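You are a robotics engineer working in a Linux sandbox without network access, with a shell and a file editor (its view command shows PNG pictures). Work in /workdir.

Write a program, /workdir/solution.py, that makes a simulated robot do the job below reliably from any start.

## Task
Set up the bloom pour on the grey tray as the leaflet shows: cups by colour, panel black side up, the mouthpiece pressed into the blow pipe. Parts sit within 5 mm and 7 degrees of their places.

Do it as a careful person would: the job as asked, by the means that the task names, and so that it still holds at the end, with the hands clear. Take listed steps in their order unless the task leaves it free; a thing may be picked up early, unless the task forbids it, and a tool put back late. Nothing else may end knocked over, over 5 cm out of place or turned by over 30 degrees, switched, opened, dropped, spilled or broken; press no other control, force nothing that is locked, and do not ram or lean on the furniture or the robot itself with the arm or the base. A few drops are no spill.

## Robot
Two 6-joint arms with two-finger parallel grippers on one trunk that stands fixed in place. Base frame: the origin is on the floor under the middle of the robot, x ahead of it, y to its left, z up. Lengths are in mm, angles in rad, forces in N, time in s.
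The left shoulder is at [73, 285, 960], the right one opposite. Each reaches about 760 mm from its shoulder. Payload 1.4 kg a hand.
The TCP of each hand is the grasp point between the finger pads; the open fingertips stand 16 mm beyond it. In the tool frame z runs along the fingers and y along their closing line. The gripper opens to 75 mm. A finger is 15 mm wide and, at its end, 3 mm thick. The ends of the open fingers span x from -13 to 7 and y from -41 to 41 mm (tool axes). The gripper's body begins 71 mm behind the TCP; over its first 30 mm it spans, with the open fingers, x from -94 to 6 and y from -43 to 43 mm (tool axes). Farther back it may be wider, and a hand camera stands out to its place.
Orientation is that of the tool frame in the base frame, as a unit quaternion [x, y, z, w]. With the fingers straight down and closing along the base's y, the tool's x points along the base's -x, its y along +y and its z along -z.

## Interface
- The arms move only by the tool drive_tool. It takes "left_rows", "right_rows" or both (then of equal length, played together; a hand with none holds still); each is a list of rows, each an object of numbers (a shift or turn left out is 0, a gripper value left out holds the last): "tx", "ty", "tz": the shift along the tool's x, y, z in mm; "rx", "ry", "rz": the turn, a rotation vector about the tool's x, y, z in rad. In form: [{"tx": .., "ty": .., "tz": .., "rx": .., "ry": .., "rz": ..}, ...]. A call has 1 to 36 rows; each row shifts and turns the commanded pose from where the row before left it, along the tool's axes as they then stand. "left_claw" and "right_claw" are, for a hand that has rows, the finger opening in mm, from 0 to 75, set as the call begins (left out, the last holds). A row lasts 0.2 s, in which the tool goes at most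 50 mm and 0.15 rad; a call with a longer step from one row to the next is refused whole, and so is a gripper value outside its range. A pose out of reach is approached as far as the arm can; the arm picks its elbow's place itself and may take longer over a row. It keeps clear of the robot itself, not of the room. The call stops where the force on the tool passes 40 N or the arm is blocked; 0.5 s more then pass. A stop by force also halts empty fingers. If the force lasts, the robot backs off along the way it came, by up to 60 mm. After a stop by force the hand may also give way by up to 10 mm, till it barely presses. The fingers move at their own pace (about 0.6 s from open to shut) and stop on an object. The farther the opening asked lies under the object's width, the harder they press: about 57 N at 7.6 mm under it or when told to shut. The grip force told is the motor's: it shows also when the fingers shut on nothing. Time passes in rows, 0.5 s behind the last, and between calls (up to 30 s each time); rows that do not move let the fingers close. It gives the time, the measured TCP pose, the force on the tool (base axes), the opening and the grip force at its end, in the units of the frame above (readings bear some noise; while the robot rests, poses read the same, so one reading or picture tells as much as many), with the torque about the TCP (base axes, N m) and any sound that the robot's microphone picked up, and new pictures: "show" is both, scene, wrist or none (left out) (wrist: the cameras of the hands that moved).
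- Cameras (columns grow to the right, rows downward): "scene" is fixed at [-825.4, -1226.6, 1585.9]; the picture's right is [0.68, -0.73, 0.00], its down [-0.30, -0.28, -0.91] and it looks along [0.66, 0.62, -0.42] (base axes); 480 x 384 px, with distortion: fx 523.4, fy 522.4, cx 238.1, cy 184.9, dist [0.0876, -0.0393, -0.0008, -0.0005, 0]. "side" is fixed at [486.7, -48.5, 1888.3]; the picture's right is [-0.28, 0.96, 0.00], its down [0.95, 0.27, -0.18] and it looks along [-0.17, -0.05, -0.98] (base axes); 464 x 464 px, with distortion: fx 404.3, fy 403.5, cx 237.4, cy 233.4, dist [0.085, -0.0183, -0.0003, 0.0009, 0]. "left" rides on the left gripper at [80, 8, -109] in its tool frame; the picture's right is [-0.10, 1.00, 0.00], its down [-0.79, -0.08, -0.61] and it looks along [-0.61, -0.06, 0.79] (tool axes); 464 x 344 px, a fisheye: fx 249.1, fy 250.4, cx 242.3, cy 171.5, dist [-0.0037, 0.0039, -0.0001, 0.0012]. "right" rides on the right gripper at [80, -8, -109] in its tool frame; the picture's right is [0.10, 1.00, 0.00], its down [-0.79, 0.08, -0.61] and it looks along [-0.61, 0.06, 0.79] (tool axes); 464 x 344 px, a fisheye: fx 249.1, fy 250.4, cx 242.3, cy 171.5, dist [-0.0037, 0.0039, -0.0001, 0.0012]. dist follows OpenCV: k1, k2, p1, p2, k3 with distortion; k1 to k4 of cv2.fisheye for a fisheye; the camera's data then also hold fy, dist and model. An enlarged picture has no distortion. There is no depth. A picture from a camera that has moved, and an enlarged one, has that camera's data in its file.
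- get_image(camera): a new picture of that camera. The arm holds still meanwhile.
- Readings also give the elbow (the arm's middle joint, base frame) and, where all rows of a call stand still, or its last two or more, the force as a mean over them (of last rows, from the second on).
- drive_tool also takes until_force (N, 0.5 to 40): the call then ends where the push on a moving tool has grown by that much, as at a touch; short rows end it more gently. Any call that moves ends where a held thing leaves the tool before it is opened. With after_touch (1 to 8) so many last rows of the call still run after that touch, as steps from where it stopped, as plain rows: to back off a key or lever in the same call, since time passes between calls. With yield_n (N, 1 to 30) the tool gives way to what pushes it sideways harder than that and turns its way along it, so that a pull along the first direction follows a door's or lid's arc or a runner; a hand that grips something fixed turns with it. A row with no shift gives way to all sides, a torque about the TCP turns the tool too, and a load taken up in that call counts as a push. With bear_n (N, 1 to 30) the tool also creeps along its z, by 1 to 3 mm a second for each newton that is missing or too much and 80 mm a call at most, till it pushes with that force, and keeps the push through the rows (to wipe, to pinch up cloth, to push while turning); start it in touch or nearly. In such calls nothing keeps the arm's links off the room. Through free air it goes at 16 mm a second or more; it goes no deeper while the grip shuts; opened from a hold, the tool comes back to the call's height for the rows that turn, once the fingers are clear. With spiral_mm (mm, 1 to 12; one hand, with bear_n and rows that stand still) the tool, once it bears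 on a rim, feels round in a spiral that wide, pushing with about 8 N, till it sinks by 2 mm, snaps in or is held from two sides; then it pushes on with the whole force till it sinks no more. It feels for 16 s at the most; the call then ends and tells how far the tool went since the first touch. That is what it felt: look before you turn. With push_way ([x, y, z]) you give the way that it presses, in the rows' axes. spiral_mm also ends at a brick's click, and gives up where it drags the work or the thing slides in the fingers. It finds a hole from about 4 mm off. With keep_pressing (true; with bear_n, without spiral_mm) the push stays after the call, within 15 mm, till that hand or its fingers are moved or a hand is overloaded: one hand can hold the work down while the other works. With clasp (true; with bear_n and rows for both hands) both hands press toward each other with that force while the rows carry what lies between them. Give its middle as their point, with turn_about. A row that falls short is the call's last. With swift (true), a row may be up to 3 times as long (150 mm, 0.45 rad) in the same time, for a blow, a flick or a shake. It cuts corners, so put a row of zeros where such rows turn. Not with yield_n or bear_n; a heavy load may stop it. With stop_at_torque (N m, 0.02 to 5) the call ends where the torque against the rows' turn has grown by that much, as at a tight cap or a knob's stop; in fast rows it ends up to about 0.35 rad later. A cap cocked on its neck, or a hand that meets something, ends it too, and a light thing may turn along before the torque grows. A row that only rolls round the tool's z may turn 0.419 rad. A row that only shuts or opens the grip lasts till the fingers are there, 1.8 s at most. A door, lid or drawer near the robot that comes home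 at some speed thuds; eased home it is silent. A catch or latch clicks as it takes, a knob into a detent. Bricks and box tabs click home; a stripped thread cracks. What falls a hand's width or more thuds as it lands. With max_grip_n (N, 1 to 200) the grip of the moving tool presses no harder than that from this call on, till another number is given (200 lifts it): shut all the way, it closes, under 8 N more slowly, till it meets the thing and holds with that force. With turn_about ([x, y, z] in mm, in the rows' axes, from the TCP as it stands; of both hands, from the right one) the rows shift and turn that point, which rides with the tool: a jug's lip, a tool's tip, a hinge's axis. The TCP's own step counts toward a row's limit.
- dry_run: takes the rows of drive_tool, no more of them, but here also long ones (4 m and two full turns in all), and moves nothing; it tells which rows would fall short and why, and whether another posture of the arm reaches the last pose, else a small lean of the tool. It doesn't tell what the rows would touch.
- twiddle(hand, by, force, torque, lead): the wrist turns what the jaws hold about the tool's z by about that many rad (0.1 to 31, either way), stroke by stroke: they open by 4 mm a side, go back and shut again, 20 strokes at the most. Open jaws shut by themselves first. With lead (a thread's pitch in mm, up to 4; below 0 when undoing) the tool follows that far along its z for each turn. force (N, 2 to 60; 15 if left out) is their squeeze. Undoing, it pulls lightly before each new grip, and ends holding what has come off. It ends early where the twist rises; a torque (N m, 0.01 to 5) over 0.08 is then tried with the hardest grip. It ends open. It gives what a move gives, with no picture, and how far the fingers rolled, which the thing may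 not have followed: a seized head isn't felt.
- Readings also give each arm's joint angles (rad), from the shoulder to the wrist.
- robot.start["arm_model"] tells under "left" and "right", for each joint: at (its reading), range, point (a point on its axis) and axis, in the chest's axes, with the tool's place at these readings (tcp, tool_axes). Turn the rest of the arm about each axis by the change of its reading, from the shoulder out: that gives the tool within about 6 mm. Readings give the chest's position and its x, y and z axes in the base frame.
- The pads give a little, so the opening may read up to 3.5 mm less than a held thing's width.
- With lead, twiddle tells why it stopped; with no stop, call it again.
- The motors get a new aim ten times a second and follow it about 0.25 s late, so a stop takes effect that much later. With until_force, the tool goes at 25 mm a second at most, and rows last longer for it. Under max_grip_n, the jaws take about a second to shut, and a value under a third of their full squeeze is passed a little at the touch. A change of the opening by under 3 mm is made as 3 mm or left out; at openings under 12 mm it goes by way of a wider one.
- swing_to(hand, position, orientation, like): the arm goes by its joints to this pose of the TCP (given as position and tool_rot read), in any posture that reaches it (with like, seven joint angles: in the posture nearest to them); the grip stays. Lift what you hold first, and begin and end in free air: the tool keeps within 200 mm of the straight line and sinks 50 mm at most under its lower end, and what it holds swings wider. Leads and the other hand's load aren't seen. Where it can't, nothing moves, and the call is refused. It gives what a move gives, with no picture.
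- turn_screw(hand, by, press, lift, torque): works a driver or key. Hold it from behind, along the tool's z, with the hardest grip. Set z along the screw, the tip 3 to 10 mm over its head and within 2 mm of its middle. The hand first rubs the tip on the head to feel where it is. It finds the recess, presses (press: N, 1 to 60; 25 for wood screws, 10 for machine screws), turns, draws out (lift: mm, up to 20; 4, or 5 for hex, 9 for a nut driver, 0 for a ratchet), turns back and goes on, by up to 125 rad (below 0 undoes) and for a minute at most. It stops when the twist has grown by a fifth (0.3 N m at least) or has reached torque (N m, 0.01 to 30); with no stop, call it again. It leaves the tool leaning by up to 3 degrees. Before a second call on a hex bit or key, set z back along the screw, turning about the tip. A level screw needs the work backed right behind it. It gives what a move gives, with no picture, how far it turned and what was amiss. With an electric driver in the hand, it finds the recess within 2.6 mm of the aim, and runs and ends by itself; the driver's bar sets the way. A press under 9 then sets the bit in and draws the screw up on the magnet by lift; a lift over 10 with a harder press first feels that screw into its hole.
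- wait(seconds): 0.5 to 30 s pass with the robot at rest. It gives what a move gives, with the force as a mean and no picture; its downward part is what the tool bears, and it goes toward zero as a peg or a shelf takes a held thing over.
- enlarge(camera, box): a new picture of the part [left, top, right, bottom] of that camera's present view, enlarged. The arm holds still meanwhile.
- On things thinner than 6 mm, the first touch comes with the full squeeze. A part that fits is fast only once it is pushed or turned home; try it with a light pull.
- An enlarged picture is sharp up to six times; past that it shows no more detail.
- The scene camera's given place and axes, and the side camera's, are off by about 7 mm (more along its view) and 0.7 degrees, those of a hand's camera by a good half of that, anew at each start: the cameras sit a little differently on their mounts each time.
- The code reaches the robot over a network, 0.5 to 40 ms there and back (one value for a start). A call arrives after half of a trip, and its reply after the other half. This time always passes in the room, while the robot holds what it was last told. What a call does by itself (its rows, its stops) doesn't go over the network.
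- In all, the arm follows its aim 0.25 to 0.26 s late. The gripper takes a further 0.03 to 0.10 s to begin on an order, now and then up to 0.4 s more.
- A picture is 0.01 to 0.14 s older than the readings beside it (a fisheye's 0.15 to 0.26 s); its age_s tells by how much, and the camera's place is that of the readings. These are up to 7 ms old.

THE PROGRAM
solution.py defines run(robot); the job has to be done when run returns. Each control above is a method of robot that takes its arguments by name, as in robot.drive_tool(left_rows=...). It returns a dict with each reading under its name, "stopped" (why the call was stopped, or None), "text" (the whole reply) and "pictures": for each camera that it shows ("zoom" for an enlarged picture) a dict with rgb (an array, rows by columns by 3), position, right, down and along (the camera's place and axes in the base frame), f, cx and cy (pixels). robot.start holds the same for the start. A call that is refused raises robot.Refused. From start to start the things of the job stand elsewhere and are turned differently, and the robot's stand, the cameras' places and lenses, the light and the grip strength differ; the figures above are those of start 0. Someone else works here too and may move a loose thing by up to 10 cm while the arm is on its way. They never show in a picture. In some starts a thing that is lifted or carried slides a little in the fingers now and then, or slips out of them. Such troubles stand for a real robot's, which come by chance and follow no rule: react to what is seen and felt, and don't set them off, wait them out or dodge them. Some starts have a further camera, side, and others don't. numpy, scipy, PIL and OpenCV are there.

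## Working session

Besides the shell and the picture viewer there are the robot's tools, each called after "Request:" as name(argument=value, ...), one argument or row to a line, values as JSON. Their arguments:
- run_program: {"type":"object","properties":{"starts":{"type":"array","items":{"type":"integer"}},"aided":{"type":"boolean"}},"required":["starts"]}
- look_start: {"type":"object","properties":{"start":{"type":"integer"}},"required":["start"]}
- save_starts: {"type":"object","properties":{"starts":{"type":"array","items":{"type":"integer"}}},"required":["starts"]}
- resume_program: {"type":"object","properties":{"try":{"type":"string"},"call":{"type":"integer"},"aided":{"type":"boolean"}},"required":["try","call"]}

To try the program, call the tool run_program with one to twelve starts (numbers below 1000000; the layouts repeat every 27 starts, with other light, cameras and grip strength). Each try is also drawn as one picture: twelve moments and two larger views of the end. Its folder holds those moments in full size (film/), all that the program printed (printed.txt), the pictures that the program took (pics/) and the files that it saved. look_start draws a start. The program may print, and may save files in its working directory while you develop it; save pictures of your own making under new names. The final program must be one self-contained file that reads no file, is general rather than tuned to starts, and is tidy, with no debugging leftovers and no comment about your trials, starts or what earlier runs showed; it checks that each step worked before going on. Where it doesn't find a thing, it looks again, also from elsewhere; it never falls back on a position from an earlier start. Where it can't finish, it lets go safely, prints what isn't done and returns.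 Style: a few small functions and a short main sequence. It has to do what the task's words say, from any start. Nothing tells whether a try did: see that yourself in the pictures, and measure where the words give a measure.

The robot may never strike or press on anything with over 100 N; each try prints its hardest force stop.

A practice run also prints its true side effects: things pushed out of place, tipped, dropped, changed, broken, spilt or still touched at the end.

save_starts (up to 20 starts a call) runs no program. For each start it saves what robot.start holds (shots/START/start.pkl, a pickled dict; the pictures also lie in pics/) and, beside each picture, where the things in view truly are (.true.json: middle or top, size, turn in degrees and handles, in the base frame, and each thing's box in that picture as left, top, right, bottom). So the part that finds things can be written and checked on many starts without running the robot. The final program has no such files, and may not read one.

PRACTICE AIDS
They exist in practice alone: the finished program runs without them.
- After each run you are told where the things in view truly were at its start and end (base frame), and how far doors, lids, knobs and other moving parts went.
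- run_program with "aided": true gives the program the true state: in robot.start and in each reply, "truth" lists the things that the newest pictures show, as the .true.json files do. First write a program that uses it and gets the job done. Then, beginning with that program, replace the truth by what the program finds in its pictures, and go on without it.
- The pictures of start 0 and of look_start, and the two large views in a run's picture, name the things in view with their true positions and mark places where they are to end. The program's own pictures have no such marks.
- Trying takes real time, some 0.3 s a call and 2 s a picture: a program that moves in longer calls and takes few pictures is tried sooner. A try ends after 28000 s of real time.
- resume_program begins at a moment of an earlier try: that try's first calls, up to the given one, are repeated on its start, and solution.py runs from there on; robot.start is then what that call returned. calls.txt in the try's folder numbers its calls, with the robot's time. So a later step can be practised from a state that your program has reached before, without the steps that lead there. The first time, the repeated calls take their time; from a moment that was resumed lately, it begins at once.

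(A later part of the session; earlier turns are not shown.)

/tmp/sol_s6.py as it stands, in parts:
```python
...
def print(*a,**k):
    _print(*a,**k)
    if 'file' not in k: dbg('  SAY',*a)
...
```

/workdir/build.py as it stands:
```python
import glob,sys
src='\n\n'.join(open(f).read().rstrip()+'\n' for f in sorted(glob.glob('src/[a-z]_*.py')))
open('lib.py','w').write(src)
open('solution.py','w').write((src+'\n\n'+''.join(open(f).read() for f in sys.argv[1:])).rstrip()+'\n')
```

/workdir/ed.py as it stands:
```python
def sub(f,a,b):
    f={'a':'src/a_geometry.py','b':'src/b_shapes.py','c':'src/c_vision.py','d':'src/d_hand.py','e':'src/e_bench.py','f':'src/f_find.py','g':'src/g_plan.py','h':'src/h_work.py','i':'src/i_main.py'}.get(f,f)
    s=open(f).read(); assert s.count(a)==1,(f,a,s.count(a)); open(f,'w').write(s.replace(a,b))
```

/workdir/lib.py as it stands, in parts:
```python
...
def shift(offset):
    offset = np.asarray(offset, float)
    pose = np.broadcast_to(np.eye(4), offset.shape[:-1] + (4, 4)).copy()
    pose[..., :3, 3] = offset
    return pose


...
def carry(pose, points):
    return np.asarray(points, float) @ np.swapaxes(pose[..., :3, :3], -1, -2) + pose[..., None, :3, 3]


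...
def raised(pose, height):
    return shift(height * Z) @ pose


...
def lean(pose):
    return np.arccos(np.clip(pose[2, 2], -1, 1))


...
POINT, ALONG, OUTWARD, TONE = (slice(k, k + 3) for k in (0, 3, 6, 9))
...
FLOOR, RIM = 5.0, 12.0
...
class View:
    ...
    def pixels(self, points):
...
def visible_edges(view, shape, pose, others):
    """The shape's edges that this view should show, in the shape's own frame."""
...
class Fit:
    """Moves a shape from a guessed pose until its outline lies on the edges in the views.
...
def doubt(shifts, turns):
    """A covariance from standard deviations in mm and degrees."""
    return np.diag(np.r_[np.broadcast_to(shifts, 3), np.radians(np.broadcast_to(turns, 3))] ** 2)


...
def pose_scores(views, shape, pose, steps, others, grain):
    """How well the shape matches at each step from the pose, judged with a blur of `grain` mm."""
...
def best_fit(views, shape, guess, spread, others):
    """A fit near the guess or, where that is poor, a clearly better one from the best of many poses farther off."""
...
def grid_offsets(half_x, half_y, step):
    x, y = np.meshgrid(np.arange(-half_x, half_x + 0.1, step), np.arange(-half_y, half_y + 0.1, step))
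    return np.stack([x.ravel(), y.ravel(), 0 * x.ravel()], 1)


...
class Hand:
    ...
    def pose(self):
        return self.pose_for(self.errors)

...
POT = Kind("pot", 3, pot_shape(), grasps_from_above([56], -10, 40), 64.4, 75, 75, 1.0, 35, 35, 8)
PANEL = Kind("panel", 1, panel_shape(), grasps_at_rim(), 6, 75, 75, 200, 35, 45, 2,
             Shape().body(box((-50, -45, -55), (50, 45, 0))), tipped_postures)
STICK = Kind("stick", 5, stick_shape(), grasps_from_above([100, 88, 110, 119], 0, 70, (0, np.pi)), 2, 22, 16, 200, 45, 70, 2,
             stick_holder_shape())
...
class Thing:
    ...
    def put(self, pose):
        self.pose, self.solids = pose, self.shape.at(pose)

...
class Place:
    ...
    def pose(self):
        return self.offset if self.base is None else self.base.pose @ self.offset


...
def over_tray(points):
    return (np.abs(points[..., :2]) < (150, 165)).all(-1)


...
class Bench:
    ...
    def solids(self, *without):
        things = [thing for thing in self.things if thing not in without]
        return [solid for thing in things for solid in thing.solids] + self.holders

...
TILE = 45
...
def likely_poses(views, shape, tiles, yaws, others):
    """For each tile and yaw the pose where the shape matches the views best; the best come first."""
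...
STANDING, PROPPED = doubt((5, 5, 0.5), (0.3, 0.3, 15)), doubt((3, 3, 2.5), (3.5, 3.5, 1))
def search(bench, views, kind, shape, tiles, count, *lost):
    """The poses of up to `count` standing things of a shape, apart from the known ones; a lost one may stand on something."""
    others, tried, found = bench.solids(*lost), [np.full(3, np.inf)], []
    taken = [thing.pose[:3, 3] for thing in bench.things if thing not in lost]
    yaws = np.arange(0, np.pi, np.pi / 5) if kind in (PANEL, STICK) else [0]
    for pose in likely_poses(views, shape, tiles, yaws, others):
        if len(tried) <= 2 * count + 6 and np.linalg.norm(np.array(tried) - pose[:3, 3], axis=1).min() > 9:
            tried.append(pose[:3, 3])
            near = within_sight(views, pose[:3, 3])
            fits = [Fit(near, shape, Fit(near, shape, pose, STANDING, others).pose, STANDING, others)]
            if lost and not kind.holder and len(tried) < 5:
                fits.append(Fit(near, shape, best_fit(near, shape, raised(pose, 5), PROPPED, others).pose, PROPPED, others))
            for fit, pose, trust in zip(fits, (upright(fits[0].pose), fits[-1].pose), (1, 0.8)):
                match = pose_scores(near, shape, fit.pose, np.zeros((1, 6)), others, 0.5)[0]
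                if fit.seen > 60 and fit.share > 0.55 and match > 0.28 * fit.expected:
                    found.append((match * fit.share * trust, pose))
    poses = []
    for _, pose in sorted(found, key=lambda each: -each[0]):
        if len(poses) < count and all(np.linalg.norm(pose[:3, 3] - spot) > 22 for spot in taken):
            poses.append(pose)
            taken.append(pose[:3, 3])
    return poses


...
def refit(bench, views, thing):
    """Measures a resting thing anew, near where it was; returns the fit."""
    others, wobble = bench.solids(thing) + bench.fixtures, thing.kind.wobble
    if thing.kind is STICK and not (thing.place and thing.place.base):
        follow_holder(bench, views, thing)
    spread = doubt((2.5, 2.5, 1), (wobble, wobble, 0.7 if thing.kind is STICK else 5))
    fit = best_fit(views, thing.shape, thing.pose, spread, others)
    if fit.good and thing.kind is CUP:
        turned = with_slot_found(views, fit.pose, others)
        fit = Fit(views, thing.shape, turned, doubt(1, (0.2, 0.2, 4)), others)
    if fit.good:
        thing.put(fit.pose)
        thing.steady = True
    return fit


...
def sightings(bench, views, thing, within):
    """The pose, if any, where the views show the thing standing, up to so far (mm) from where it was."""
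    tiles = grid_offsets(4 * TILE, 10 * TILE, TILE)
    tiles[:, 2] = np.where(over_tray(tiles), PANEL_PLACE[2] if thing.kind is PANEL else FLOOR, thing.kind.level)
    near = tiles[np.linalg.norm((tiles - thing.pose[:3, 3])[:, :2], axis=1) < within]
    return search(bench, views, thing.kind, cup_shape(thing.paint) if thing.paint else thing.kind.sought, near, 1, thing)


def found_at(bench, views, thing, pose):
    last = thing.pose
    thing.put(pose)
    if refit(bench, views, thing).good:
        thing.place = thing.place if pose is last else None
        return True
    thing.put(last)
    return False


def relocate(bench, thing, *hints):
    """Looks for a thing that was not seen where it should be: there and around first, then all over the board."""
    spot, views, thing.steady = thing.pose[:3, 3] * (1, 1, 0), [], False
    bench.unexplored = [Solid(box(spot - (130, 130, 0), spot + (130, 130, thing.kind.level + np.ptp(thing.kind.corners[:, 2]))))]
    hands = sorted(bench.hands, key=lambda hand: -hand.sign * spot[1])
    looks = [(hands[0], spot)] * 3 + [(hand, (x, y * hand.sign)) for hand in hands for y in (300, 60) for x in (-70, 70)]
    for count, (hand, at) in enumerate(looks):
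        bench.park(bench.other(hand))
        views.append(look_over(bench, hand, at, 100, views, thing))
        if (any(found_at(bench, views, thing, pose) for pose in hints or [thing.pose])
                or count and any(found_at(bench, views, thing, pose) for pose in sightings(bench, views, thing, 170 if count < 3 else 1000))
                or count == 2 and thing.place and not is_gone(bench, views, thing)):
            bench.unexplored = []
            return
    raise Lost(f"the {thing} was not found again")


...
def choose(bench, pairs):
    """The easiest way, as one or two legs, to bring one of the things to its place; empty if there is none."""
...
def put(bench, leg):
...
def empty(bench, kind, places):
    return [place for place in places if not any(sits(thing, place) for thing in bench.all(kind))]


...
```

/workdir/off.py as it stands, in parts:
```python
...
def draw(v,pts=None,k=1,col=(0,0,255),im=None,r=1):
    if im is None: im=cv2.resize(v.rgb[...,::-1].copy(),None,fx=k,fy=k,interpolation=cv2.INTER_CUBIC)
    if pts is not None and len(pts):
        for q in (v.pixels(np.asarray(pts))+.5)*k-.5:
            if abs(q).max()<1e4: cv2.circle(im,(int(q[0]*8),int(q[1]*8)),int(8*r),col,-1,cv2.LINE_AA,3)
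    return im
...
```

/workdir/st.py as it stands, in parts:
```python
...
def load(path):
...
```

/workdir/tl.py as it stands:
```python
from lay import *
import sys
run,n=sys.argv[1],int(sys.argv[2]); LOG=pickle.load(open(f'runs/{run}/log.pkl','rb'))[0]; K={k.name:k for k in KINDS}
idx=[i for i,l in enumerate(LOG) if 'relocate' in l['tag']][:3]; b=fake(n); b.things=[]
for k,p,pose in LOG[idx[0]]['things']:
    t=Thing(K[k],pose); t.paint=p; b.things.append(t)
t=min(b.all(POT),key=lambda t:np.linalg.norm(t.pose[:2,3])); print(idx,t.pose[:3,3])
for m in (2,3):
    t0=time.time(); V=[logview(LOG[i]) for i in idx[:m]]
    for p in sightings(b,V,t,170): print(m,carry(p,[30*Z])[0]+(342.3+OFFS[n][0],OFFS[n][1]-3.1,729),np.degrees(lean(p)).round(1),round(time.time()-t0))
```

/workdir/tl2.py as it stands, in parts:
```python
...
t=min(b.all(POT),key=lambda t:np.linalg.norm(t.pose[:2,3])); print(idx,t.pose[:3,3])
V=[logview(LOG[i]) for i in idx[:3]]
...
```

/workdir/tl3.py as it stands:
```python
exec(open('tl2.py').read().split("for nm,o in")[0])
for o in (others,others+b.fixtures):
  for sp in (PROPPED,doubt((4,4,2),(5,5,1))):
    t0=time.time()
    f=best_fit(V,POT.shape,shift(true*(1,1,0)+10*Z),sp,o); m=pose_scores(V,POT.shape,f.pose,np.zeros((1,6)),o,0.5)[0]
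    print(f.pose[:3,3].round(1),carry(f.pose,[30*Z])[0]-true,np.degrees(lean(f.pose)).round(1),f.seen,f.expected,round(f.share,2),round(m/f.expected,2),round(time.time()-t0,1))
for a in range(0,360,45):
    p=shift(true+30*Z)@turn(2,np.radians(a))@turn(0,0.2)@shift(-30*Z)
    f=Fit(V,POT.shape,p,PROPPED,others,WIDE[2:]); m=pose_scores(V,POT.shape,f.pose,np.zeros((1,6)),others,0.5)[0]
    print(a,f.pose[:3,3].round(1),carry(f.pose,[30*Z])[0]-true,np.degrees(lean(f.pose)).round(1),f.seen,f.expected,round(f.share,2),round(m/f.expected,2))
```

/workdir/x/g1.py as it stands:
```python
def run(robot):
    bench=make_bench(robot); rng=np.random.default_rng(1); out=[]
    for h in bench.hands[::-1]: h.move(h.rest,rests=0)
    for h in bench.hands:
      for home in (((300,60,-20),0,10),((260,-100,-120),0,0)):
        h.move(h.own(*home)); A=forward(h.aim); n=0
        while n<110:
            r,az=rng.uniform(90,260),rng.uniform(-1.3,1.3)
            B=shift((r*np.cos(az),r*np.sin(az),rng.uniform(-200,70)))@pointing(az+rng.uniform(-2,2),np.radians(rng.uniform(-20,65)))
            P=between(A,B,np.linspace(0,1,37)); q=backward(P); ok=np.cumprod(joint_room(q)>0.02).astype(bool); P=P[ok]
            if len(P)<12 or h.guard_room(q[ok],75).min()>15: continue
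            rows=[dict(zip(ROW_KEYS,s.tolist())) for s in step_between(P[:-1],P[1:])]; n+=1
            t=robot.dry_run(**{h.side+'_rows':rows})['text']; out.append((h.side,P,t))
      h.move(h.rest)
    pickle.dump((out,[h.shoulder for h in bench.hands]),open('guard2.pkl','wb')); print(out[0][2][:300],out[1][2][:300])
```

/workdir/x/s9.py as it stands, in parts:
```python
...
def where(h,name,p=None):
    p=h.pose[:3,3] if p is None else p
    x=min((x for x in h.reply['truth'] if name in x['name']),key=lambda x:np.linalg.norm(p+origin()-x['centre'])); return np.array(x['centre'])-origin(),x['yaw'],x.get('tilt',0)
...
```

```bash
cd /workdir && ls x runs | tr '\n' ' '; echo; cat x/s6.py | head -70; grep -l "max_grip_n" x/*.py e*.py q*.py t*.py
```

```text
runs: 002_start0 004_start0 005_start0 006_start0 006_start1 006_start7 007_start9 008_start0 009_start18 010_start18 011_start18 012_start0 012_start15 012_start4 012_start6 013_start0 013_start1 013_start2 013_start3 013_start7 013_start8 014_start7 014_start8 015_start7 015_start8 016_start7 017_start3 017_start4 017_start7 018_start3 019_start3 020_start0 020_start4 021_start4 021_start7 022_start7 023_start7 024_start7 025_start7 026_start2 026_start3 026_start6 026_start7 026_start9 027_start2 027_start3 027_start6 027_start7 028_start0 028_start9 029_start2 029_start3 029_start6 030_start2 030_start6 031_start3 031_start6 032_start3 033_start9 034_start3 034_start5 034_start9 035_start3 035_start9 036_start3 037_start3 037_start9 038_start3 038_start9 039_start9 040_start9 041_start9 042_start0 042_start1 042_start3 042_start6 043_start1 044_start0 044_start2 044_start4 044_start7 045_start2 045_start3 045_start7 045_start9 046_start0 046_start3 046_start7 046_start8 047_start0 047_start13 047_start4 047_start7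 048_start0 048_start13 048_start2 048_start7 049_start0 049_start13 049_start2 049_start5 050_start0 050_start13 050_start4 050_start7 051_start0 051_start13 051_start2 051_start5 052_start0 053_start0 054_start0 055_start0 056_start0 057_start0 058_start0 059_start0 060_start0 061_start0 062_start1 063_start0 063_start13 063_start2 063_start5 064_start0 064_start13 064_start2 064_start5 065_start0 065_start13  x: common.py dbg.py e1.py e2.py g1.py g2.py s1.py s2.py s3.py s4.py s5.py s6.py s7.py s8.py s9.py 
def origin(): return np.r_[np.round((np.array([47.7,73.1])-BENCH[0].hands[1].errors[PLACE][:2])/50)*50+(342.3,-3.1),729]
def true_pot(T,p): return min((x for x in T if 'pot' in x['name']),key=lambda x:np.linalg.norm(p+origin()-x['centre']))
def where(h,p=None):
    x=true_pot(h.robot.get_image(camera='scene')['truth'] if 0 else h.reply['truth'],h.pose[:3,3] if p is None else p); return np.array(x['centre'])-origin(),x['yaw'],x.get('tilt',0)
def rel(h):
    c,y,t=where(h); p=carry(inverse(h.pose),[c])[0]; return p,(np.degrees(heading(h.pose))-y+15)%30-15,t
def run(robot):
  bench=make_bench(robot); rng=np.random.default_rng(int(abs(robot.start['left_position'][0])*100)); n=int(rng.integers(6))
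  try:
    for h in bench.hands[::-1]: h.move(h.rest,rests=0)
    survey(bench); T1=time.time(); h=bench.hands[0]
    t=min(bench.all(POT),key=lambda t:abs(t.pose[1,3]-230)); home=Place(shift(DISCS[int(np.argmin(np.abs(np.array(DISCS)[:,1])))]),10)
    leg=[l for l in [Leg(t,t.pose,home,{h:taking(bench,t,t.pose)[h]},{h:leaving(bench,t,home)[h]})]] if 0 else None
    t.shunned[1]=1000; bring(bench,choose(bench,[(t,home)])[0]); h.grip(75); look_over(bench,h,(-35,30),60,[]); p=t.pose[:3,3]+30*Z
    while time.time()-T1<SPAN:
      try:
        n+=1; dg=(-2,0,1.5)[n%3]; pitch=(0,30)[n%2]; H=28 if time.time()-T1<0.6*SPAN else 60
        c,y,tilt=where(h,p)
        if tilt>12 or abs(c[1])>330: print('gone',c,tilt); break
        T=shift((c[0],c[1],c[2]+26))@pointing(np.radians(rng.uniform(-75,-45)),np.radians(pitch))
        h.move(raised(h.pose,max(0,105-h.pose[2,3])),T@shift(-42*Z),rests=1); look(bench,h); h.creep(T@shift(-30*Z)); h.creep(T,1.5)
        h.grip(64.4-0.3*(h.pose-T)[2,3]+dg); q=h.squeeze; gap=h.gap
        h.creep(raised(h.pose,13)); h.move(raised(h.pose,H+22-c[2]),pace=8); p0,y0,t0=rel(h); tag=f"dg{dg} p{pitch} H{H} gap{gap} q{q},{h.squeeze} y{y0:.0f} x{p0[0]:.0f},{p0[2]:.0f}"
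        if where(h)[0][2]<c[2]+5: print(tag,'not lifted'); h.grip(75); p=c; continue
        base=h.pose; t1=h.reply['time_s']; lost=False; fa=0
        def spot(x,y,yaw): G=turn(2,yaw)@base; G[:3,3]=(x,y,base[2,3]); return G
        while h.reply['time_s']-t1<HOLD and not lost:
            s=h.move(*[spot(rng.uniform(-80,0),(-55,95)[k%2],rng.uniform(-0.3,0.3)+(-0.2,0.1)[k%2]) for k in range(5)],rests=0)
            lost=np.linalg.norm(rel(h)[0]-p0)>15; fa+=bool(s) and not lost
        p1,y1,t1_=rel(h)
        print(tag,'LOST' if lost else 'ok',f"t{h.reply['time_s']-t1:.0f} fa{fa} d",(p1-p0).round(),f'y{y1:.0f} t{t1_}')
        if not lost: h.move(spot(6,0,0),pace=20); h.creep(shift((6,0,47)-where(h)[0])@h.pose,1.5); h.creep(raised(h.pose,35-where(h)[0][2]-1))
        h.grip(75); p=where(h)[0]; h.creep(h.pose@shift(-22*Z))
      except NoWay: print('noway'); h.grip(75); h.move(raised(h.pose,50)); p=h.pose[:3,3]
  except Exception as e: traceback.print_exc(limit=-2)
  dump()
SPAN=1000; HOLD=40
x/g2.py
```

```bash
cd /workdir && cat x/g2.py | head -50; for r in 063_start0 063_start13 064_start0 064_start13; do echo $r; cut -c1-110 runs/$r/printed.txt | head -14; done; grep -n "max_grip\|force" x/g1.py | head
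```

```text
def run(robot):
    def pos(r): return np.array(r['left_position'])
    def back():
        robot.drive_tool(left_rows=[{'tz':-20},{'tx':20},{'ty':20},{'rx':.1},{'rx':-.1,'ry':.1},{'ry':-.1,'ty':-20},{'tx':-20},{'tz':20},{},{}]); r=robot.drive_tool(left_rows=[{}]); return np.r_[pos(r),np.array(r['left_tool_rot'])*114.6]
    p=back()
    for key,d,n in (('tz',.2,30),('tz',.6,30),('tz',1.2,20),('tx',.6,30),('ry',.0004,30),('ry',.002,30)):
        robot.drive_tool(left_rows=[{key:d}]*n); robot.drive_tool(left_rows=[{key:-d*n}]); q=back(); print(key,d,q-p); p=q
    for k in range(6): robot.drive_tool(left_rows=[{'tz':.6}]*5)
    robot.drive_tool(left_rows=[{'tz':-18}]); q=back(); print('calls',q-p); p=q
    for k in range(6): robot.drive_tool(left_rows=[{}]*3,left_claw=69.5-4*(k%2),max_grip_n=200)
    q=back(); print('claw',q-p); p=q
063_start0
dg0 p30 H14 gap64.3 q1.6,1.2 y-0 x15,22 LOST t12 fa3 d [18. -7. 17.] y-6 t2
Traceback (most recent call last):
  File "solution.py", line 2011, in run
    h.move(raised(h.pose,max(0,105-h.pose[2,3])),T@shift(-42*Z),rests=1); look(bench,h); h.creep(T@shift(-30*Z
    ~~~~~~^^^^^^^^^^^^^^^^^^^^^^^^^^^^^^^^^^^^^^^^^^^^^^^^^^^^^^^^^^^^^^
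  File "solution.py", line 780, in move
    raise NoWay(f"the {self.side} arm cannot reach")
<run_path>.NoWay: the left arm cannot reach
063_start13
Traceback (most recent call last):
  File "solution.py", line 1965, in relocate
    def relocate(b,t,*h): dbg(f'  RELOCATE {t}'); _relocate(b,t,*h); dbg(f'  found {t}',t.pose[:3,3])
                                                  ~~~~~~~~~^^^^^^^^
  File "solution.py", line 1503, in relocate
    raise Lost(f"the {thing} was not found again")
<run_path>.Lost: the pot was not found again
064_start0
dg0 p30 H28 gap64.4 q2.4,2.3 y2 x14,21 LOST t7 fa0 d [30. 21. 12.] y-9 t6
dg1.5 p0 H28 gap66.2 q0.7,1.4 y-0 x-1,26 ok t44 fa0 d [-0.  2. -1.] y-1 t5
dg-2 p30 H28 gap62.6 q4.1,3.8 y4 x14,22 ok t44 fa0 d [ 1. -2.  1.] y4 t2
dg0 p0 H28 gap65.2 q1.8,1.0 y-8 x-2,25 LOST t6 fa0 d [-28. -50.  15.] y-2 t8
dg1.5 p30 H28 gap65.9 q0.1,0.1 y13 x24,39 not lifted
dg-2 p0 H28 gap62.4 q3.0,2.8 y3 x-2,26 LOST t40 fa0 d [-42.  -1.  15.] y-14 t8
dg0 p30 H60 gap64.3 q1.3,1.7 y-1 x17,21 ok t42 fa0 d [ 1. -1. -2.] y-1 t8
dg1.5 p0 H60 gap65.9 q0.1,0.1 y12 x-0,83 not lifted
dg-2 p30 H60 gap62.4 q2.8,2.6 y-9 x15,21 ok t42 fa0 d [ 1.  0. -1.] y-10 t1
dg0 p0 H60 gap65.1 q0.6,0.1 y-12 x1,83 not lifted
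dg1.5 p30 H60 gap66.1 q0.7,0.0 y-14 x45,74 not lifted
dg-2 p0 H60 gap62.4 q2.3,2.2 y-9 x-1,25 LOST t22 fa0 d [61. 42. 49.] y1 t12
064_start13
things have been moved near the pot
dg0 p0 H28 gap65.5 q1.7,1.9 y3 x0,25 LOST t6 fa0 d [42. 20. 19.] y-7 t0
dg1.5 p30 H28 gap65.9 q0.9,0.4 y11 x14,22 ok t43 fa0 d [-0.  0. -0.] y11 t2
dg-2 p0 H28 gap63.6 q8.6,2.8 y-0 x-0,24 LOST t16 fa0 d [-55.   2.  14.] y8 t0
dg0 p30 H28 gap64.0 q0.3,0.4 y14 x16,23 ok t41 fa0 d [ 1.  0. -1.] y14 t1
dg1.5 p0 H28 gap65.9 q0.2,0.0 y8 x4,54 not lifted
dg-2 p30 H28 gap62.8 q2.8,0.8 y-11 x15,22 LOST t22 fa0 d [-33. -35.  45.] y-14 t9
dg0 p0 H28 gap65.1 q0.9,1.2 y10 x-2,26 LOST t6 fa0 d [-25.  -6.  -1.] y-13 t91
gone [-30.3 -82.9  42. ] 107
```

```bash
cd /workdir && grep -il "crack\|broke" runs/*/printed.txt runs/*/*.txt 2>/dev/null | sort -u | head -20; grep -ih "crack" runs/*/*.txt | cut -c1-200 | sort | uniq -c | sort -rn | head; ls runs/064_start0; grep -h "max_grip" runs/0{13,14,15,16,17,18,19,20,21,22,23,24,25}_*/calls.txt | cut -c1-160 | head -5
```

```text
runs/022_start7/dbg.txt
runs/025_start7/dbg.txt
runs/027_start2/dbg.txt
runs/027_start3/dbg.txt
runs/027_start6/dbg.txt
runs/029_start2/dbg.txt
runs/029_start6/dbg.txt
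runs/031_start6/dbg.txt
runs/033_start9/dbg.txt
runs/034_start3/dbg.txt
runs/034_start3/printed.txt
runs/034_start5/dbg.txt
runs/034_start5/printed.txt
runs/034_start9/dbg.txt
runs/034_start9/printed.txt
runs/039_start9/dbg.txt
runs/044_start2/dbg.txt
runs/046_start0/dbg.txt
runs/046_start0/printed.txt
runs/046_start7/dbg.txt
      2    TEXT 548 heard: crack
      1 pot2 rel8 p0 g64 z55: c430(2.0s)>2 CRACK
      1 pot2 rel8 p0 g64 z55: c0S>1 CRACK
      1 pot2 rel15 p20 g64 z56: 17>17 c16S>18 c0S>0 CRACK
      1 pot2 rel15 p0: 64.7r3z57:0(1.5)>0/65.0,65.0 CRACK
      1 pot2 rel15 p0: 63.7r1z57:33(0.7)>1/61.9,64.6 64.4r3z56:1(1.5)>0/64.3,64.3 CRACK
      1 pot2 rel15 p0: 63.7r1z57:1S(1.8)>1/64.0,64.0 CRACK
      1 pot2 rel0 p20 g65 z54: c23>27 24S>23 c3S>11 c6S>9 10>8 c1S>0 CRACK
      1 pot2 rel0 p0: 64.7r1z57:23S(1.7)>21/63.2,63.2 64.7r1z56:23S(1.5)>21/63.6,63.6 65.4r3z55:2S(1.7)>0/65.5,65.5 CRACK
      1 pot1 rel8 p0: 63.7r1z55:323S(2.3)>0/60.1,63.2 CRACK
calls.txt
dbg.txt
film
film.png
log.pkl
moves.pkl
pics
printed.txt
solution.py
state34.pkl
```

```bash
cd /workdir && grep -h "refit pot\|== call.*pot\|hold.*" runs/050_start13/dbg.txt | sed -n '/== call.* pot/,$p' | cut -c1-150 | head -14;  grep -h "refit pot" runs/050_start7/dbg.txt | cut -c1-40 | tr '\n' ' '; cat >> tl3.py <<'EOF'
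f=best_fit(V,POT.shape,shift(true*(1,1,0)+10*Z),PROPPED,others)
for v in V:
    g=Fit([v],POT.shape,f.pose,doubt(0.01,0.01),others); h=Fit([v],POT.shape,f.pose,doubt(2,0.01),others); print('view',g.seen,g.expected,'free',h.seen,h.step[:3])
ims=[]
for v in V:
    e=visible_edges(v,POT.shape,f.pose,others)
    im=draw(v,carry(f.pose,e[::2,POINT]),k=3,r=0.7)
    c=v.pixels(true+30*Z)*3; x,y=np.clip(c-200,0,None).astype(int)
    ims.append(cv2.resize(im[y:y+400,x:x+400],(400,400)))
cv2.imwrite('v/a.png',np.hstack(ims))
EOF
python tl3.py 063_start5 5 "(309,60,773)" | tail -3;python tl3.py 063_start13 13 "(309,109,773)" | tail -3; grep "cal" runs/063_start13/dbg.txt | tail -12 | cut -c1-100; python - <<'EOF'
import pickle,itertools
M=pickle.load(open('/workdir/runs/050_start7/moves.pkl','rb'))
for k,g in itertools.groupby(M,lambda m:m['held']):
    g=list(g)
    if k!='None': print(k,round(g[-1]['t']-g[0]['t']),len(g),end='; ')
EOF
```

```text
== call 506 t962 left pot [ 99.8 240.2] -> [-82. -54.   5.] cost 7 yaw -55 pitch 0 h 56
  #97 refit pot 450/0.75 [ 0.5  0.1  0.1 -0.  -0.1  0.2] -> [100.3 240.3   0.7] yaw 5 lean 0.1 ERR[0.6 0.2 0.7]
  #98 refit pot 217/0.79 [ 1.2 -0.6 -1.3 -0.1 -0.2  0.2] -> [101.6 239.8  -0.5] yaw 5 lean 0.3 ERR[ 1.7 -0.3 -0.5]
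  #100 hold 306/0.60 [ 1.6  0.2 -3.4  0.2 -0.2 -0. ] ERR[-0.   0.2  2.4]
  #102 hold 318/0.62 [ 0.1  0.2 -0.4  0.1 -0.2 -0.1] ERR[0.4 0.1 2.8]
  #104 refit pot 441/0.72 [ 0.2  0.5  0.2 -0.  -0.   0.1] -> [-81.8 -53.5   5.2] yaw 0 lean 0.1 ERR[ 0.5 -0.6  0.2]
== call 555 t1038 right pot [  44.7 -297. ] -> [6. 0. 5.] cost 8 yaw 119 pitch 0 h 56
  #106 refit pot 438/0.72 [ 0.1 -0.2  0.2  0.1  0.2 -0.5] -> [  44.7 -297.2    0.2] yaw -1 lean 0.2 ERR[ 0.1 -0.3  0.2]
  #107 refit pot 205/0.74 [ 1.6  0.5 -0.5  0.1 -0.1 -2.2] -> [  46.3 -296.7   -0.3] yaw -4 lean 0.2 ERR[ 1.6  0.1 -0.3]
  #109 hold 349/0.68 [ 0.7  0.2 -2.3 -0.2  0.2  0.1] ERR[-0.3 -0.4  0.4]
  #111 hold 353/0.69 [ 0.1  0.  -0.2  0.  -0.1  0.1] ERR[-0.5 -0.2  1.6]
  #113 refit pot 461/0.77 [-1.1  1.   0.   0.1  0.2 -0.6] -> [7.  1.1 5. ] yaw -91 lean 0.3 ERR[ 0.2 -0.1  0. ]
== call 610 t1097 left pot [ 99.8 365.1] -> [-82.  54.   5.] cost 8 yaw -1 pitch 0 h 56
  #115 refit pot 427/0.71 [ 0.5  0.8  0.1  0.  -0.2  1.3] -> [100.3 365.9   0.8] yaw -0 lean 0.2 ERR[0.5 0.8 0.8]
  #80 refit pot 490/0.81 [ 0.2  0.8  0.1   #81 refit pot 246/0.89 [ 0.3  0.5  0.2   #87 refit pot 460/0.77 [-0.2 -0.1 -0.1   #89 refit pot 422/0.66 [-0.4 -0.1  0.1   #90 refit pot 221/0.75 [ 1.  -0.2  0.5   #96 refit pot 457/0.72 [-0.9  1.3  0.8   #98 refit pot 438/0.73 [ 0.2  0.8  0.1   #99 refit pot 232/0.84 [ 0.6  0.8 -0.6   #105 refit pot 463/0.78 [ 1.2  0.1  0. view 201 303 free 203 [ 0.  -0.1 -0.3]
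view 184 421 free 184 [-0.1  0.2  0.1]
view 193 279 free 196 [ 0.  -0.1 -0. ]
view 163 304 free 172 [ 0.4  0.1 -1.2]
view 162 421 free 155 [-0.   0.3 -0.4]
view 103 280 free 169 [-1.3 -1.3 -0.4]
  #25 cal l 564/0.88 [ 0.8 -0.5  0.3 -0.1 -0.1  0.1]
  #26 cal l 679/0.89 [-1.4  0.9 -0.5  0.1  0.2 -0.1]
  #27 cal l 549/0.76 [-0.3 -0.1  0.6 -0.1  0.1 -0. ]
  #28 cal l 389/0.82 [-1.3 -0.8 -0.  -0.1  0.1 -0.1]
  #29 cal l 160/0.82 [-1.7  0.2 -0.4  0.   0.2 -0.1]
  #29 cal2 l 268/0.66 [ 0.1 -0.4 -0.   0.   0.  -0.1]
  #30 cal l 595/0.85 [ 0.3 -0.6  0.5  0.1 -0.1 -0.1]
  #31 cal l 662/0.93 [ 1.2 -0.5  0.3 -0.  -0.2 -0. ]
  #32 cal r 335/0.83 [-0.7 -1.8 -2.  -0.2  0.1  0. ]
  #33 cal r 256/0.80 [ 0.5  0.8  0.5  0.  -0.2  0.1]
  #34 cal r 373/0.81 [-1.6 -1.6 -0.6 -0.1  0.2 -0.1]
  #35 cal r 715/0.86 [ 0.1  0.4  0.1  0.1  0.1 -0.2]
purple cup 28 27; yellow cup 20 20; pink cup 28 23; black cup 22 19; white cup 17 16; white cup 21 21; bottle 37 29; pot 24 21; pot 27 27; pot 21 19; panel 13 12; panel 12 13; panel 6 7; panel 15 16; stick 78 71; stick 47 44; stick 42 40; stick 46 45; stick 44 43; pipe 26 23; mouthpiece 43 34; 
```

View /workdir/v/a.png

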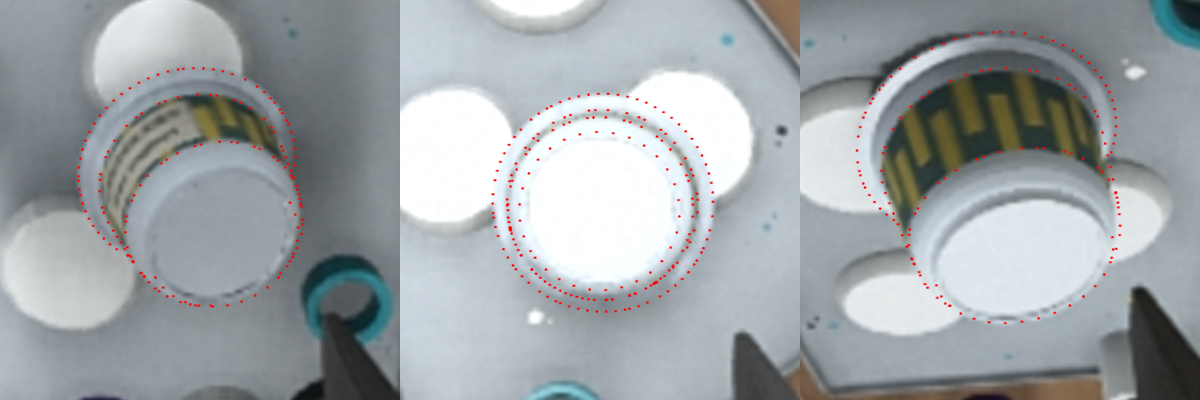

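```bash
cd /workdir && cat > tl4.py <<'EOF'
exec(open('tl2.py').read().split("for nm,o in")[0])
tiles = grid_offsets(4 * TILE, 10 * TILE, TILE); tiles[:,2]=np.where(over_tray(tiles),FLOOR,0)
near = tiles[np.linalg.norm((tiles - t.pose[:3, 3])[:, :2], axis=1) < 170]
for W in (V[:2],V):
  for p in likely_poses(W,POT.shape,near,[0],others)[:9]:
    f=Fit(W,POT.shape,best_fit(W,POT.shape,raised(p,5),PROPPED,others).pose,PROPPED,others); m=pose_scores(W,POT.shape,f.pose,np.zeros((1,6)),others,0.5)[0]
    m2=pose_scores(W,POT.shape,f.pose,np.zeros((1,6)),others,1.5)[0]
    ind=[Fit([v],POT.shape,f.pose,doubt(1.5,0.3),others) for v in W]
    print(p[:2,3],f.pose[:3,3].round(),np.degrees(lean(f.pose)).round(),f.expected,round(f.share,2),round(m/f.expected,2),round(m2/f.expected,2),[round(g.share,2) for g in ind])
  print()
EOF
python tl4.py 063_start5 5 "(309,60,773)" | tail -n +3;python tl4.py 063_start13 13 "(309,109,773)" | tail -n +3
```

```text
[-84. -78.] [-77. -73.   8.] 21.0 477 0.16 -0.03 -0.03 [0.09, 0.31]
[-99. 120.] [-99. 120.  11.] 2.0 648 0.16 -0.06 -0.06 [0.14, 0.2]
[-99. -33.] [-98. -34.   9.] 4.0 557 0.13 -0.01 -0.01 [0.16, 0.09]
[-30.  69.] [-38.  58.  14.] 13.0 724 0.53 0.28 0.28 [0.65, 0.45]
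[-33.  63.] [-38.  58.  14.] 13.0 724 0.53 0.28 0.28 [0.65, 0.44]
[69. 66.] [69. 65.  9.] 2.0 594 0.16 -0.06 -0.06 [0.18, 0.14]
[-63. -60.] [-66. -58.  13.] 7.0 508 0.11 -0.08 -0.08 [0.11, 0.13]
[-42. -96.] [-39. -89.   8.] 4.0 500 0.08 -0.09 -0.09 [0.13, 0.03]
[ 21. -21.] [ 18. -16.  15.] 5.0 604 0.11 -0.05 -0.05 [0.16, 0.08]

[-99. 120.] [-98. 120.   8.] 1.0 924 0.15 -0.07 -0.08 [0.14, 0.18, 0.15]
[-33.  63.] [-37.  58.  15.] 13.0 1003 0.58 0.28 0.26 [0.68, 0.45, 0.69]
[-90. -36.] [-90. -34.  -1.] 13.0 804 0.17 -0.05 -0.05 [0.17, 0.2, 0.15]
[-99. 162.] [-98. 139.   1.] 19.0 874 0.17 -0.04 -0.05 [0.16, 0.24, 0.15]
[-24. 195.] [-18. 188.  -0.] 10.0 505 0.11 -0.07 -0.08 [0.14, 0.1, 0.11]
[ 33. 195.] [ 38. 197.  -9.] 7.0 549 0.1 -0.12 -0.12 [0.11, 0.08, 0.18]
[-15. 189.] [-13. 184.  -2.] 14.0 523 0.11 -0.08 -0.09 [0.18, 0.08, 0.11]
[-84. -78.] [-84. -96.  27.] 8.0 624 0.13 -0.1 -0.1 [0.08, 0.01, 0.23]
[-168.   18.] [-166.   19.    4.] 2.0 554 0.11 -0.23 -0.23 [0.08, 0.14, 0.15]

[-87. -75.] [-95. -67.  13.] 13.0 432 0.15 -0.03 -0.03 [0.15, 0.18]
[-99. -33.] [-97. -28.   7.] 8.0 543 0.15 0.0 0.0 [0.16, 0.13]
[ 21. -21.] [ 18. -18.  10.] 1.0 608 0.11 -0.03 -0.03 [0.13, 0.08]
[ 15. -24.] [ 14. -23.  10.] 2.0 618 0.09 -0.08 -0.08 [0.11, 0.09]
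[-99. 120.] [-98. 121.   3.] 12.0 713 0.18 -0.08 -0.08 [0.17, 0.2]
[-33.  63.] [-37.  58.  13.] 13.0 723 0.45 0.19 0.19 [0.56, 0.39]
[ -63. -105.] [ -74. -101.    7.] 15.0 428 0.07 -0.11 -0.11 [0.06, 0.08]
[ 42. -51.] [ 44. -51.  11.] 4.0 585 0.13 -0.12 -0.12 [0.16, 0.12]
[-201.  -18.] [-203.  -17.    8.] 6.0 81 0.26 -0.06 -0.06 [0.39, 0.24]

[-93. -33.] [-98. -31.   2.] 9.0 816 0.16 -0.07 -0.07 [0.16, 0.11, 0.24]
[-99. 120.] [-96. 121.  10.] 2.0 931 0.16 -0.06 -0.05 [0.11, 0.21, 0.18]
[-33.  63.] [-35.  59.  15.] 6.0 1019 0.42 0.15 0.15 [0.49, 0.36, 0.38]
[ 15. -24.] [ 22. -25.  24.] 23.0 885 0.1 -0.09 -0.09 [0.13, 0.04, 0.18]
[-96. 159.] [-95. 140.   7.] 21.0 881 0.15 -0.11 -0.11 [0.07, 0.17, 0.21]
[-24. 195.] [-19. 187.  -0.] 4.0 528 0.12 -0.06 -0.08 [0.17, 0.1, 0.06]
[-87. -75.] [-88. -71.  15.] 17.0 719 0.15 -0.12 -0.12 [0.11, 0.2, 0.14]
[  3. -90.] [  1. -88.  10.] 3.0 694 0.12 -0.12 -0.12 [0.07, 0.1, 0.24]
[-159.    0.] [-152.    3.   -1.] 19.0 690 0.11 -0.19 -0.19 [0.19, 0.07, 0.09]
```

```bash
cd /workdir && python - <<'EOF'
from ed import sub
sub('f','''    yaws = np.arange(0, np.pi, np.pi / 5) if kind in (PANEL, STICK) else [0]
''','''    yaws = np.arange(0, np.pi, np.pi / 5) if kind in (PANEL, STICK) else [0]
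    leniency = 0.16 if lost and kind is POT else 0
''')
sub('f','if lost and not kind.holder and len(tried) < 5:','if lost and not kind.holder:')
sub('f','if fit.seen > 60 and fit.share > 0.55 and match > 0.28 * fit.expected:','if fit.seen > 60 and fit.share > 0.55 - leniency and match > (0.28 - leniency) * fit.expected:')
sub('f','''    others, wobble = bench.solids(thing) + bench.fixtures, thing.kind.wobble
''','''    others, wobble = bench.solids(thing) + bench.fixtures, max(thing.kind.wobble, 0.4 * np.degrees(lean(thing.pose)))
''')
sub('f','''    if refit(bench, views, thing).good:
        thing.place = thing.place if pose is last else None
        return True
    thing.put(last)
    return False
''','''    if refit(bench, views, thing).good or sighted:
        thing.place = thing.place if pose is last else None
        return True
    thing.put(last)
    return False
''')
sub('f','def found_at(bench, views, thing, pose):','def found_at(bench, views, thing, pose, sighted=False):')
sub('f','''        if (any(found_at(bench, views, thing, pose) for pose in hints or [thing.pose])
                or count and any(found_at(bench, views, thing, pose) for pose in sightings(bench, views, thing, 170 if count < 3 else 1000))
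''','''        within = 170 if count < 3 else 1000
        if (any(found_at(bench, views, thing, pose) for pose in hints or [thing.pose])
                or count and any(found_at(bench, views, thing, pose, True) for pose in sightings(bench, views, thing, within))
''')
EOF
python build.py; python tl.py 063_start13 13; python tl.py 063_start5 5; grep -n "def lean" -A3 src/a_geometry.py; grep -n "def upright" -A3 src/a_geometry.py
```

```text
[25, 26, 27] [-35.  55.   5.]
2 [310.2 110.2 771.7] 13.2 3
3 [308.7 109.1 774.1] 6.3 4
[25, 26, 27] [-35.  55.   5.]
2 [309.2  60.1 772.6] 12.7 3
3 [309.2  60.2 772.9] 12.5 4
109:def lean(pose):
110-    return np.arccos(np.clip(pose[2, 2], -1, 1))
111-
112-
113:def upright(pose):
114-    return shift(pose[:3, 3]) @ turn(2, heading(pose))
115-
116-
```

```bash
cd /workdir && python - <<'EOF'
from ed import sub
sub('h','''    if kind is POT and not astray:
        return choose(bench, [pair for pair in pairs if pair[1] is pairs[0][1]])
    if kind is STICK and not astray:
        ways = [choose(bench, [(thing, place) for thing in free]) for place in empty(bench, kind, places)]
        return max(filter(None, ways), key=total, default=[])
    return choose(bench, astray or pairs)
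''','''    if kind is STICK and not astray:
        ways = [choose(bench, [(thing, place) for thing in free]) for place in empty(bench, kind, places)]
        return max(filter(None, ways), key=total, default=[])
    if kind is POT:
        pairs = [pair for pair in pairs if pair[1] is pairs[0][1]]
    return choose(bench, astray or [pair for pair in pairs if over_tray(pair[0].pose[:3, 3])] or pairs)
''')
sub('h','one that has just missed its place, or else the easiest.','one that has missed its place on the tray, or else the easiest.')
EOF
python build.py; grep -n "purple" runs/050_start4/dbg.txt | cut -c1-170 | tail -22; tail -5 runs/050_start4/printed.txt | cut -c1-250; sed -n '/^def cup_shape/,/^def bottle/p' src/b_shapes.py
```

```text
15:== call 34 t129 left purple cup [ -50.1 -225. ] -> [112.   0.   5.] cost 10 yaw -46 pitch 20 h 52
19:  #17 refit purple cup 315/0.83 [ 0. -0. -0. -0. -0.  0.] -> [ -49.  -225.5    0.1] yaw 0 lean 0.1 ERR[ 1.3 -0.6  0.1]
22:  #18 refit purple cup 182/0.96 [ 0. -0. -0. -0.  0. -0.] -> [ -49.2 -226.4    0.2] yaw 0 lean 0.2 ERR[ 1.  -1.4  0.2]
39:  #24 refit purple cup 257/0.81 [-0.  0. -0.  0.  0.  0.] -> [111.4  -0.5   4.7] yaw -0 lean 0.1 ERR[ 0.7  0.4 -0.3]
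40:  PUT purple cup misfit [0.8 0.2]
334:  #119 refit purple cup 86/0.85 [ 0.  0.  0. -0. -0.  0.] -> [111.4  -0.2   4.8] yaw -0 lean 0.1 ERR[ 0.7  0.7 -0.2]
339:  #121 refit purple cup 137/0.88 [ 0.  -0.1 -0.1  0.  -0.  -0.1] -> [111.9  -1.    4.2] yaw -1 lean 0.2 ERR[ 1.2 -0.2 -0.8]
432:  #148 refit purple cup 89/0.77 [ 0.   0.  -0.   0.  -0.   0.1] -> [112.2   0.3   4.4] yaw -0 lean 0.2 ERR[ 0.5  0.1 -0.6]
437:  #150 refit purple cup 134/0.77 [ 0.   0.  -0.  -0.  -0.  -0.1] -> [112.1   0.4   4.2] yaw -1 lean 0.2 ERR[ 0.3  0.3 -0.8]
444:  #152 refit purple cup 73/0.79 [-0.  -0.   0.   0.  -0.  -0.7] -> [111.3  -0.1   4.2] yaw -6 lean 0.3 ERR[ 0.6  0.7 -0.8]
449:  #154 refit purple cup 108/0.73 [ 0. -0.  0. -0. -0. -0.] -> [111.2  -0.1   4.3] yaw -6 lean 0.3 ERR[ 0.4  0.7 -0.7]
things have been moved near the pink cup
the stick was not lifted
Giving up: not every cup sits in its place
Not done: cup
real 2905 cpu 272
def cup_shape(paint=None, slot=False):
    """A lidded cup; its slot runs along y."""
    shape = Shape().body(lathe((19.0, 0.4), (24.5, 46)), ANY).body(lathe((25.3, 46), (25.3, 50)))
    shape.circle(25.3, 50, LIGHT if paint is None else ANY, keep=far_side)
    top = Shape().circle(25.3, 50, LIGHT, keep=near_side) if paint is None else Shape()
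    if paint not in (None, "white"):
        top.circle(18.9, 50, PAINTS[paint])
        shape.band(23.3, 36, PAINTS[paint])
    return shape.face(top.add(slot_shape()) if slot else top, 50)


def slot_shape():
    shape = Shape()
    for sign in (-1, 1):
        shape.line((2.9 * sign, -12, 50), (2.9 * sign, 12, 50), sign * X, ANY, 1.2)
        shape.line((-2.9, 12 * sign, 50), (2.9, 12 * sign, 50), sign * Y, ANY)
    return shape


def bottle_shape():
```

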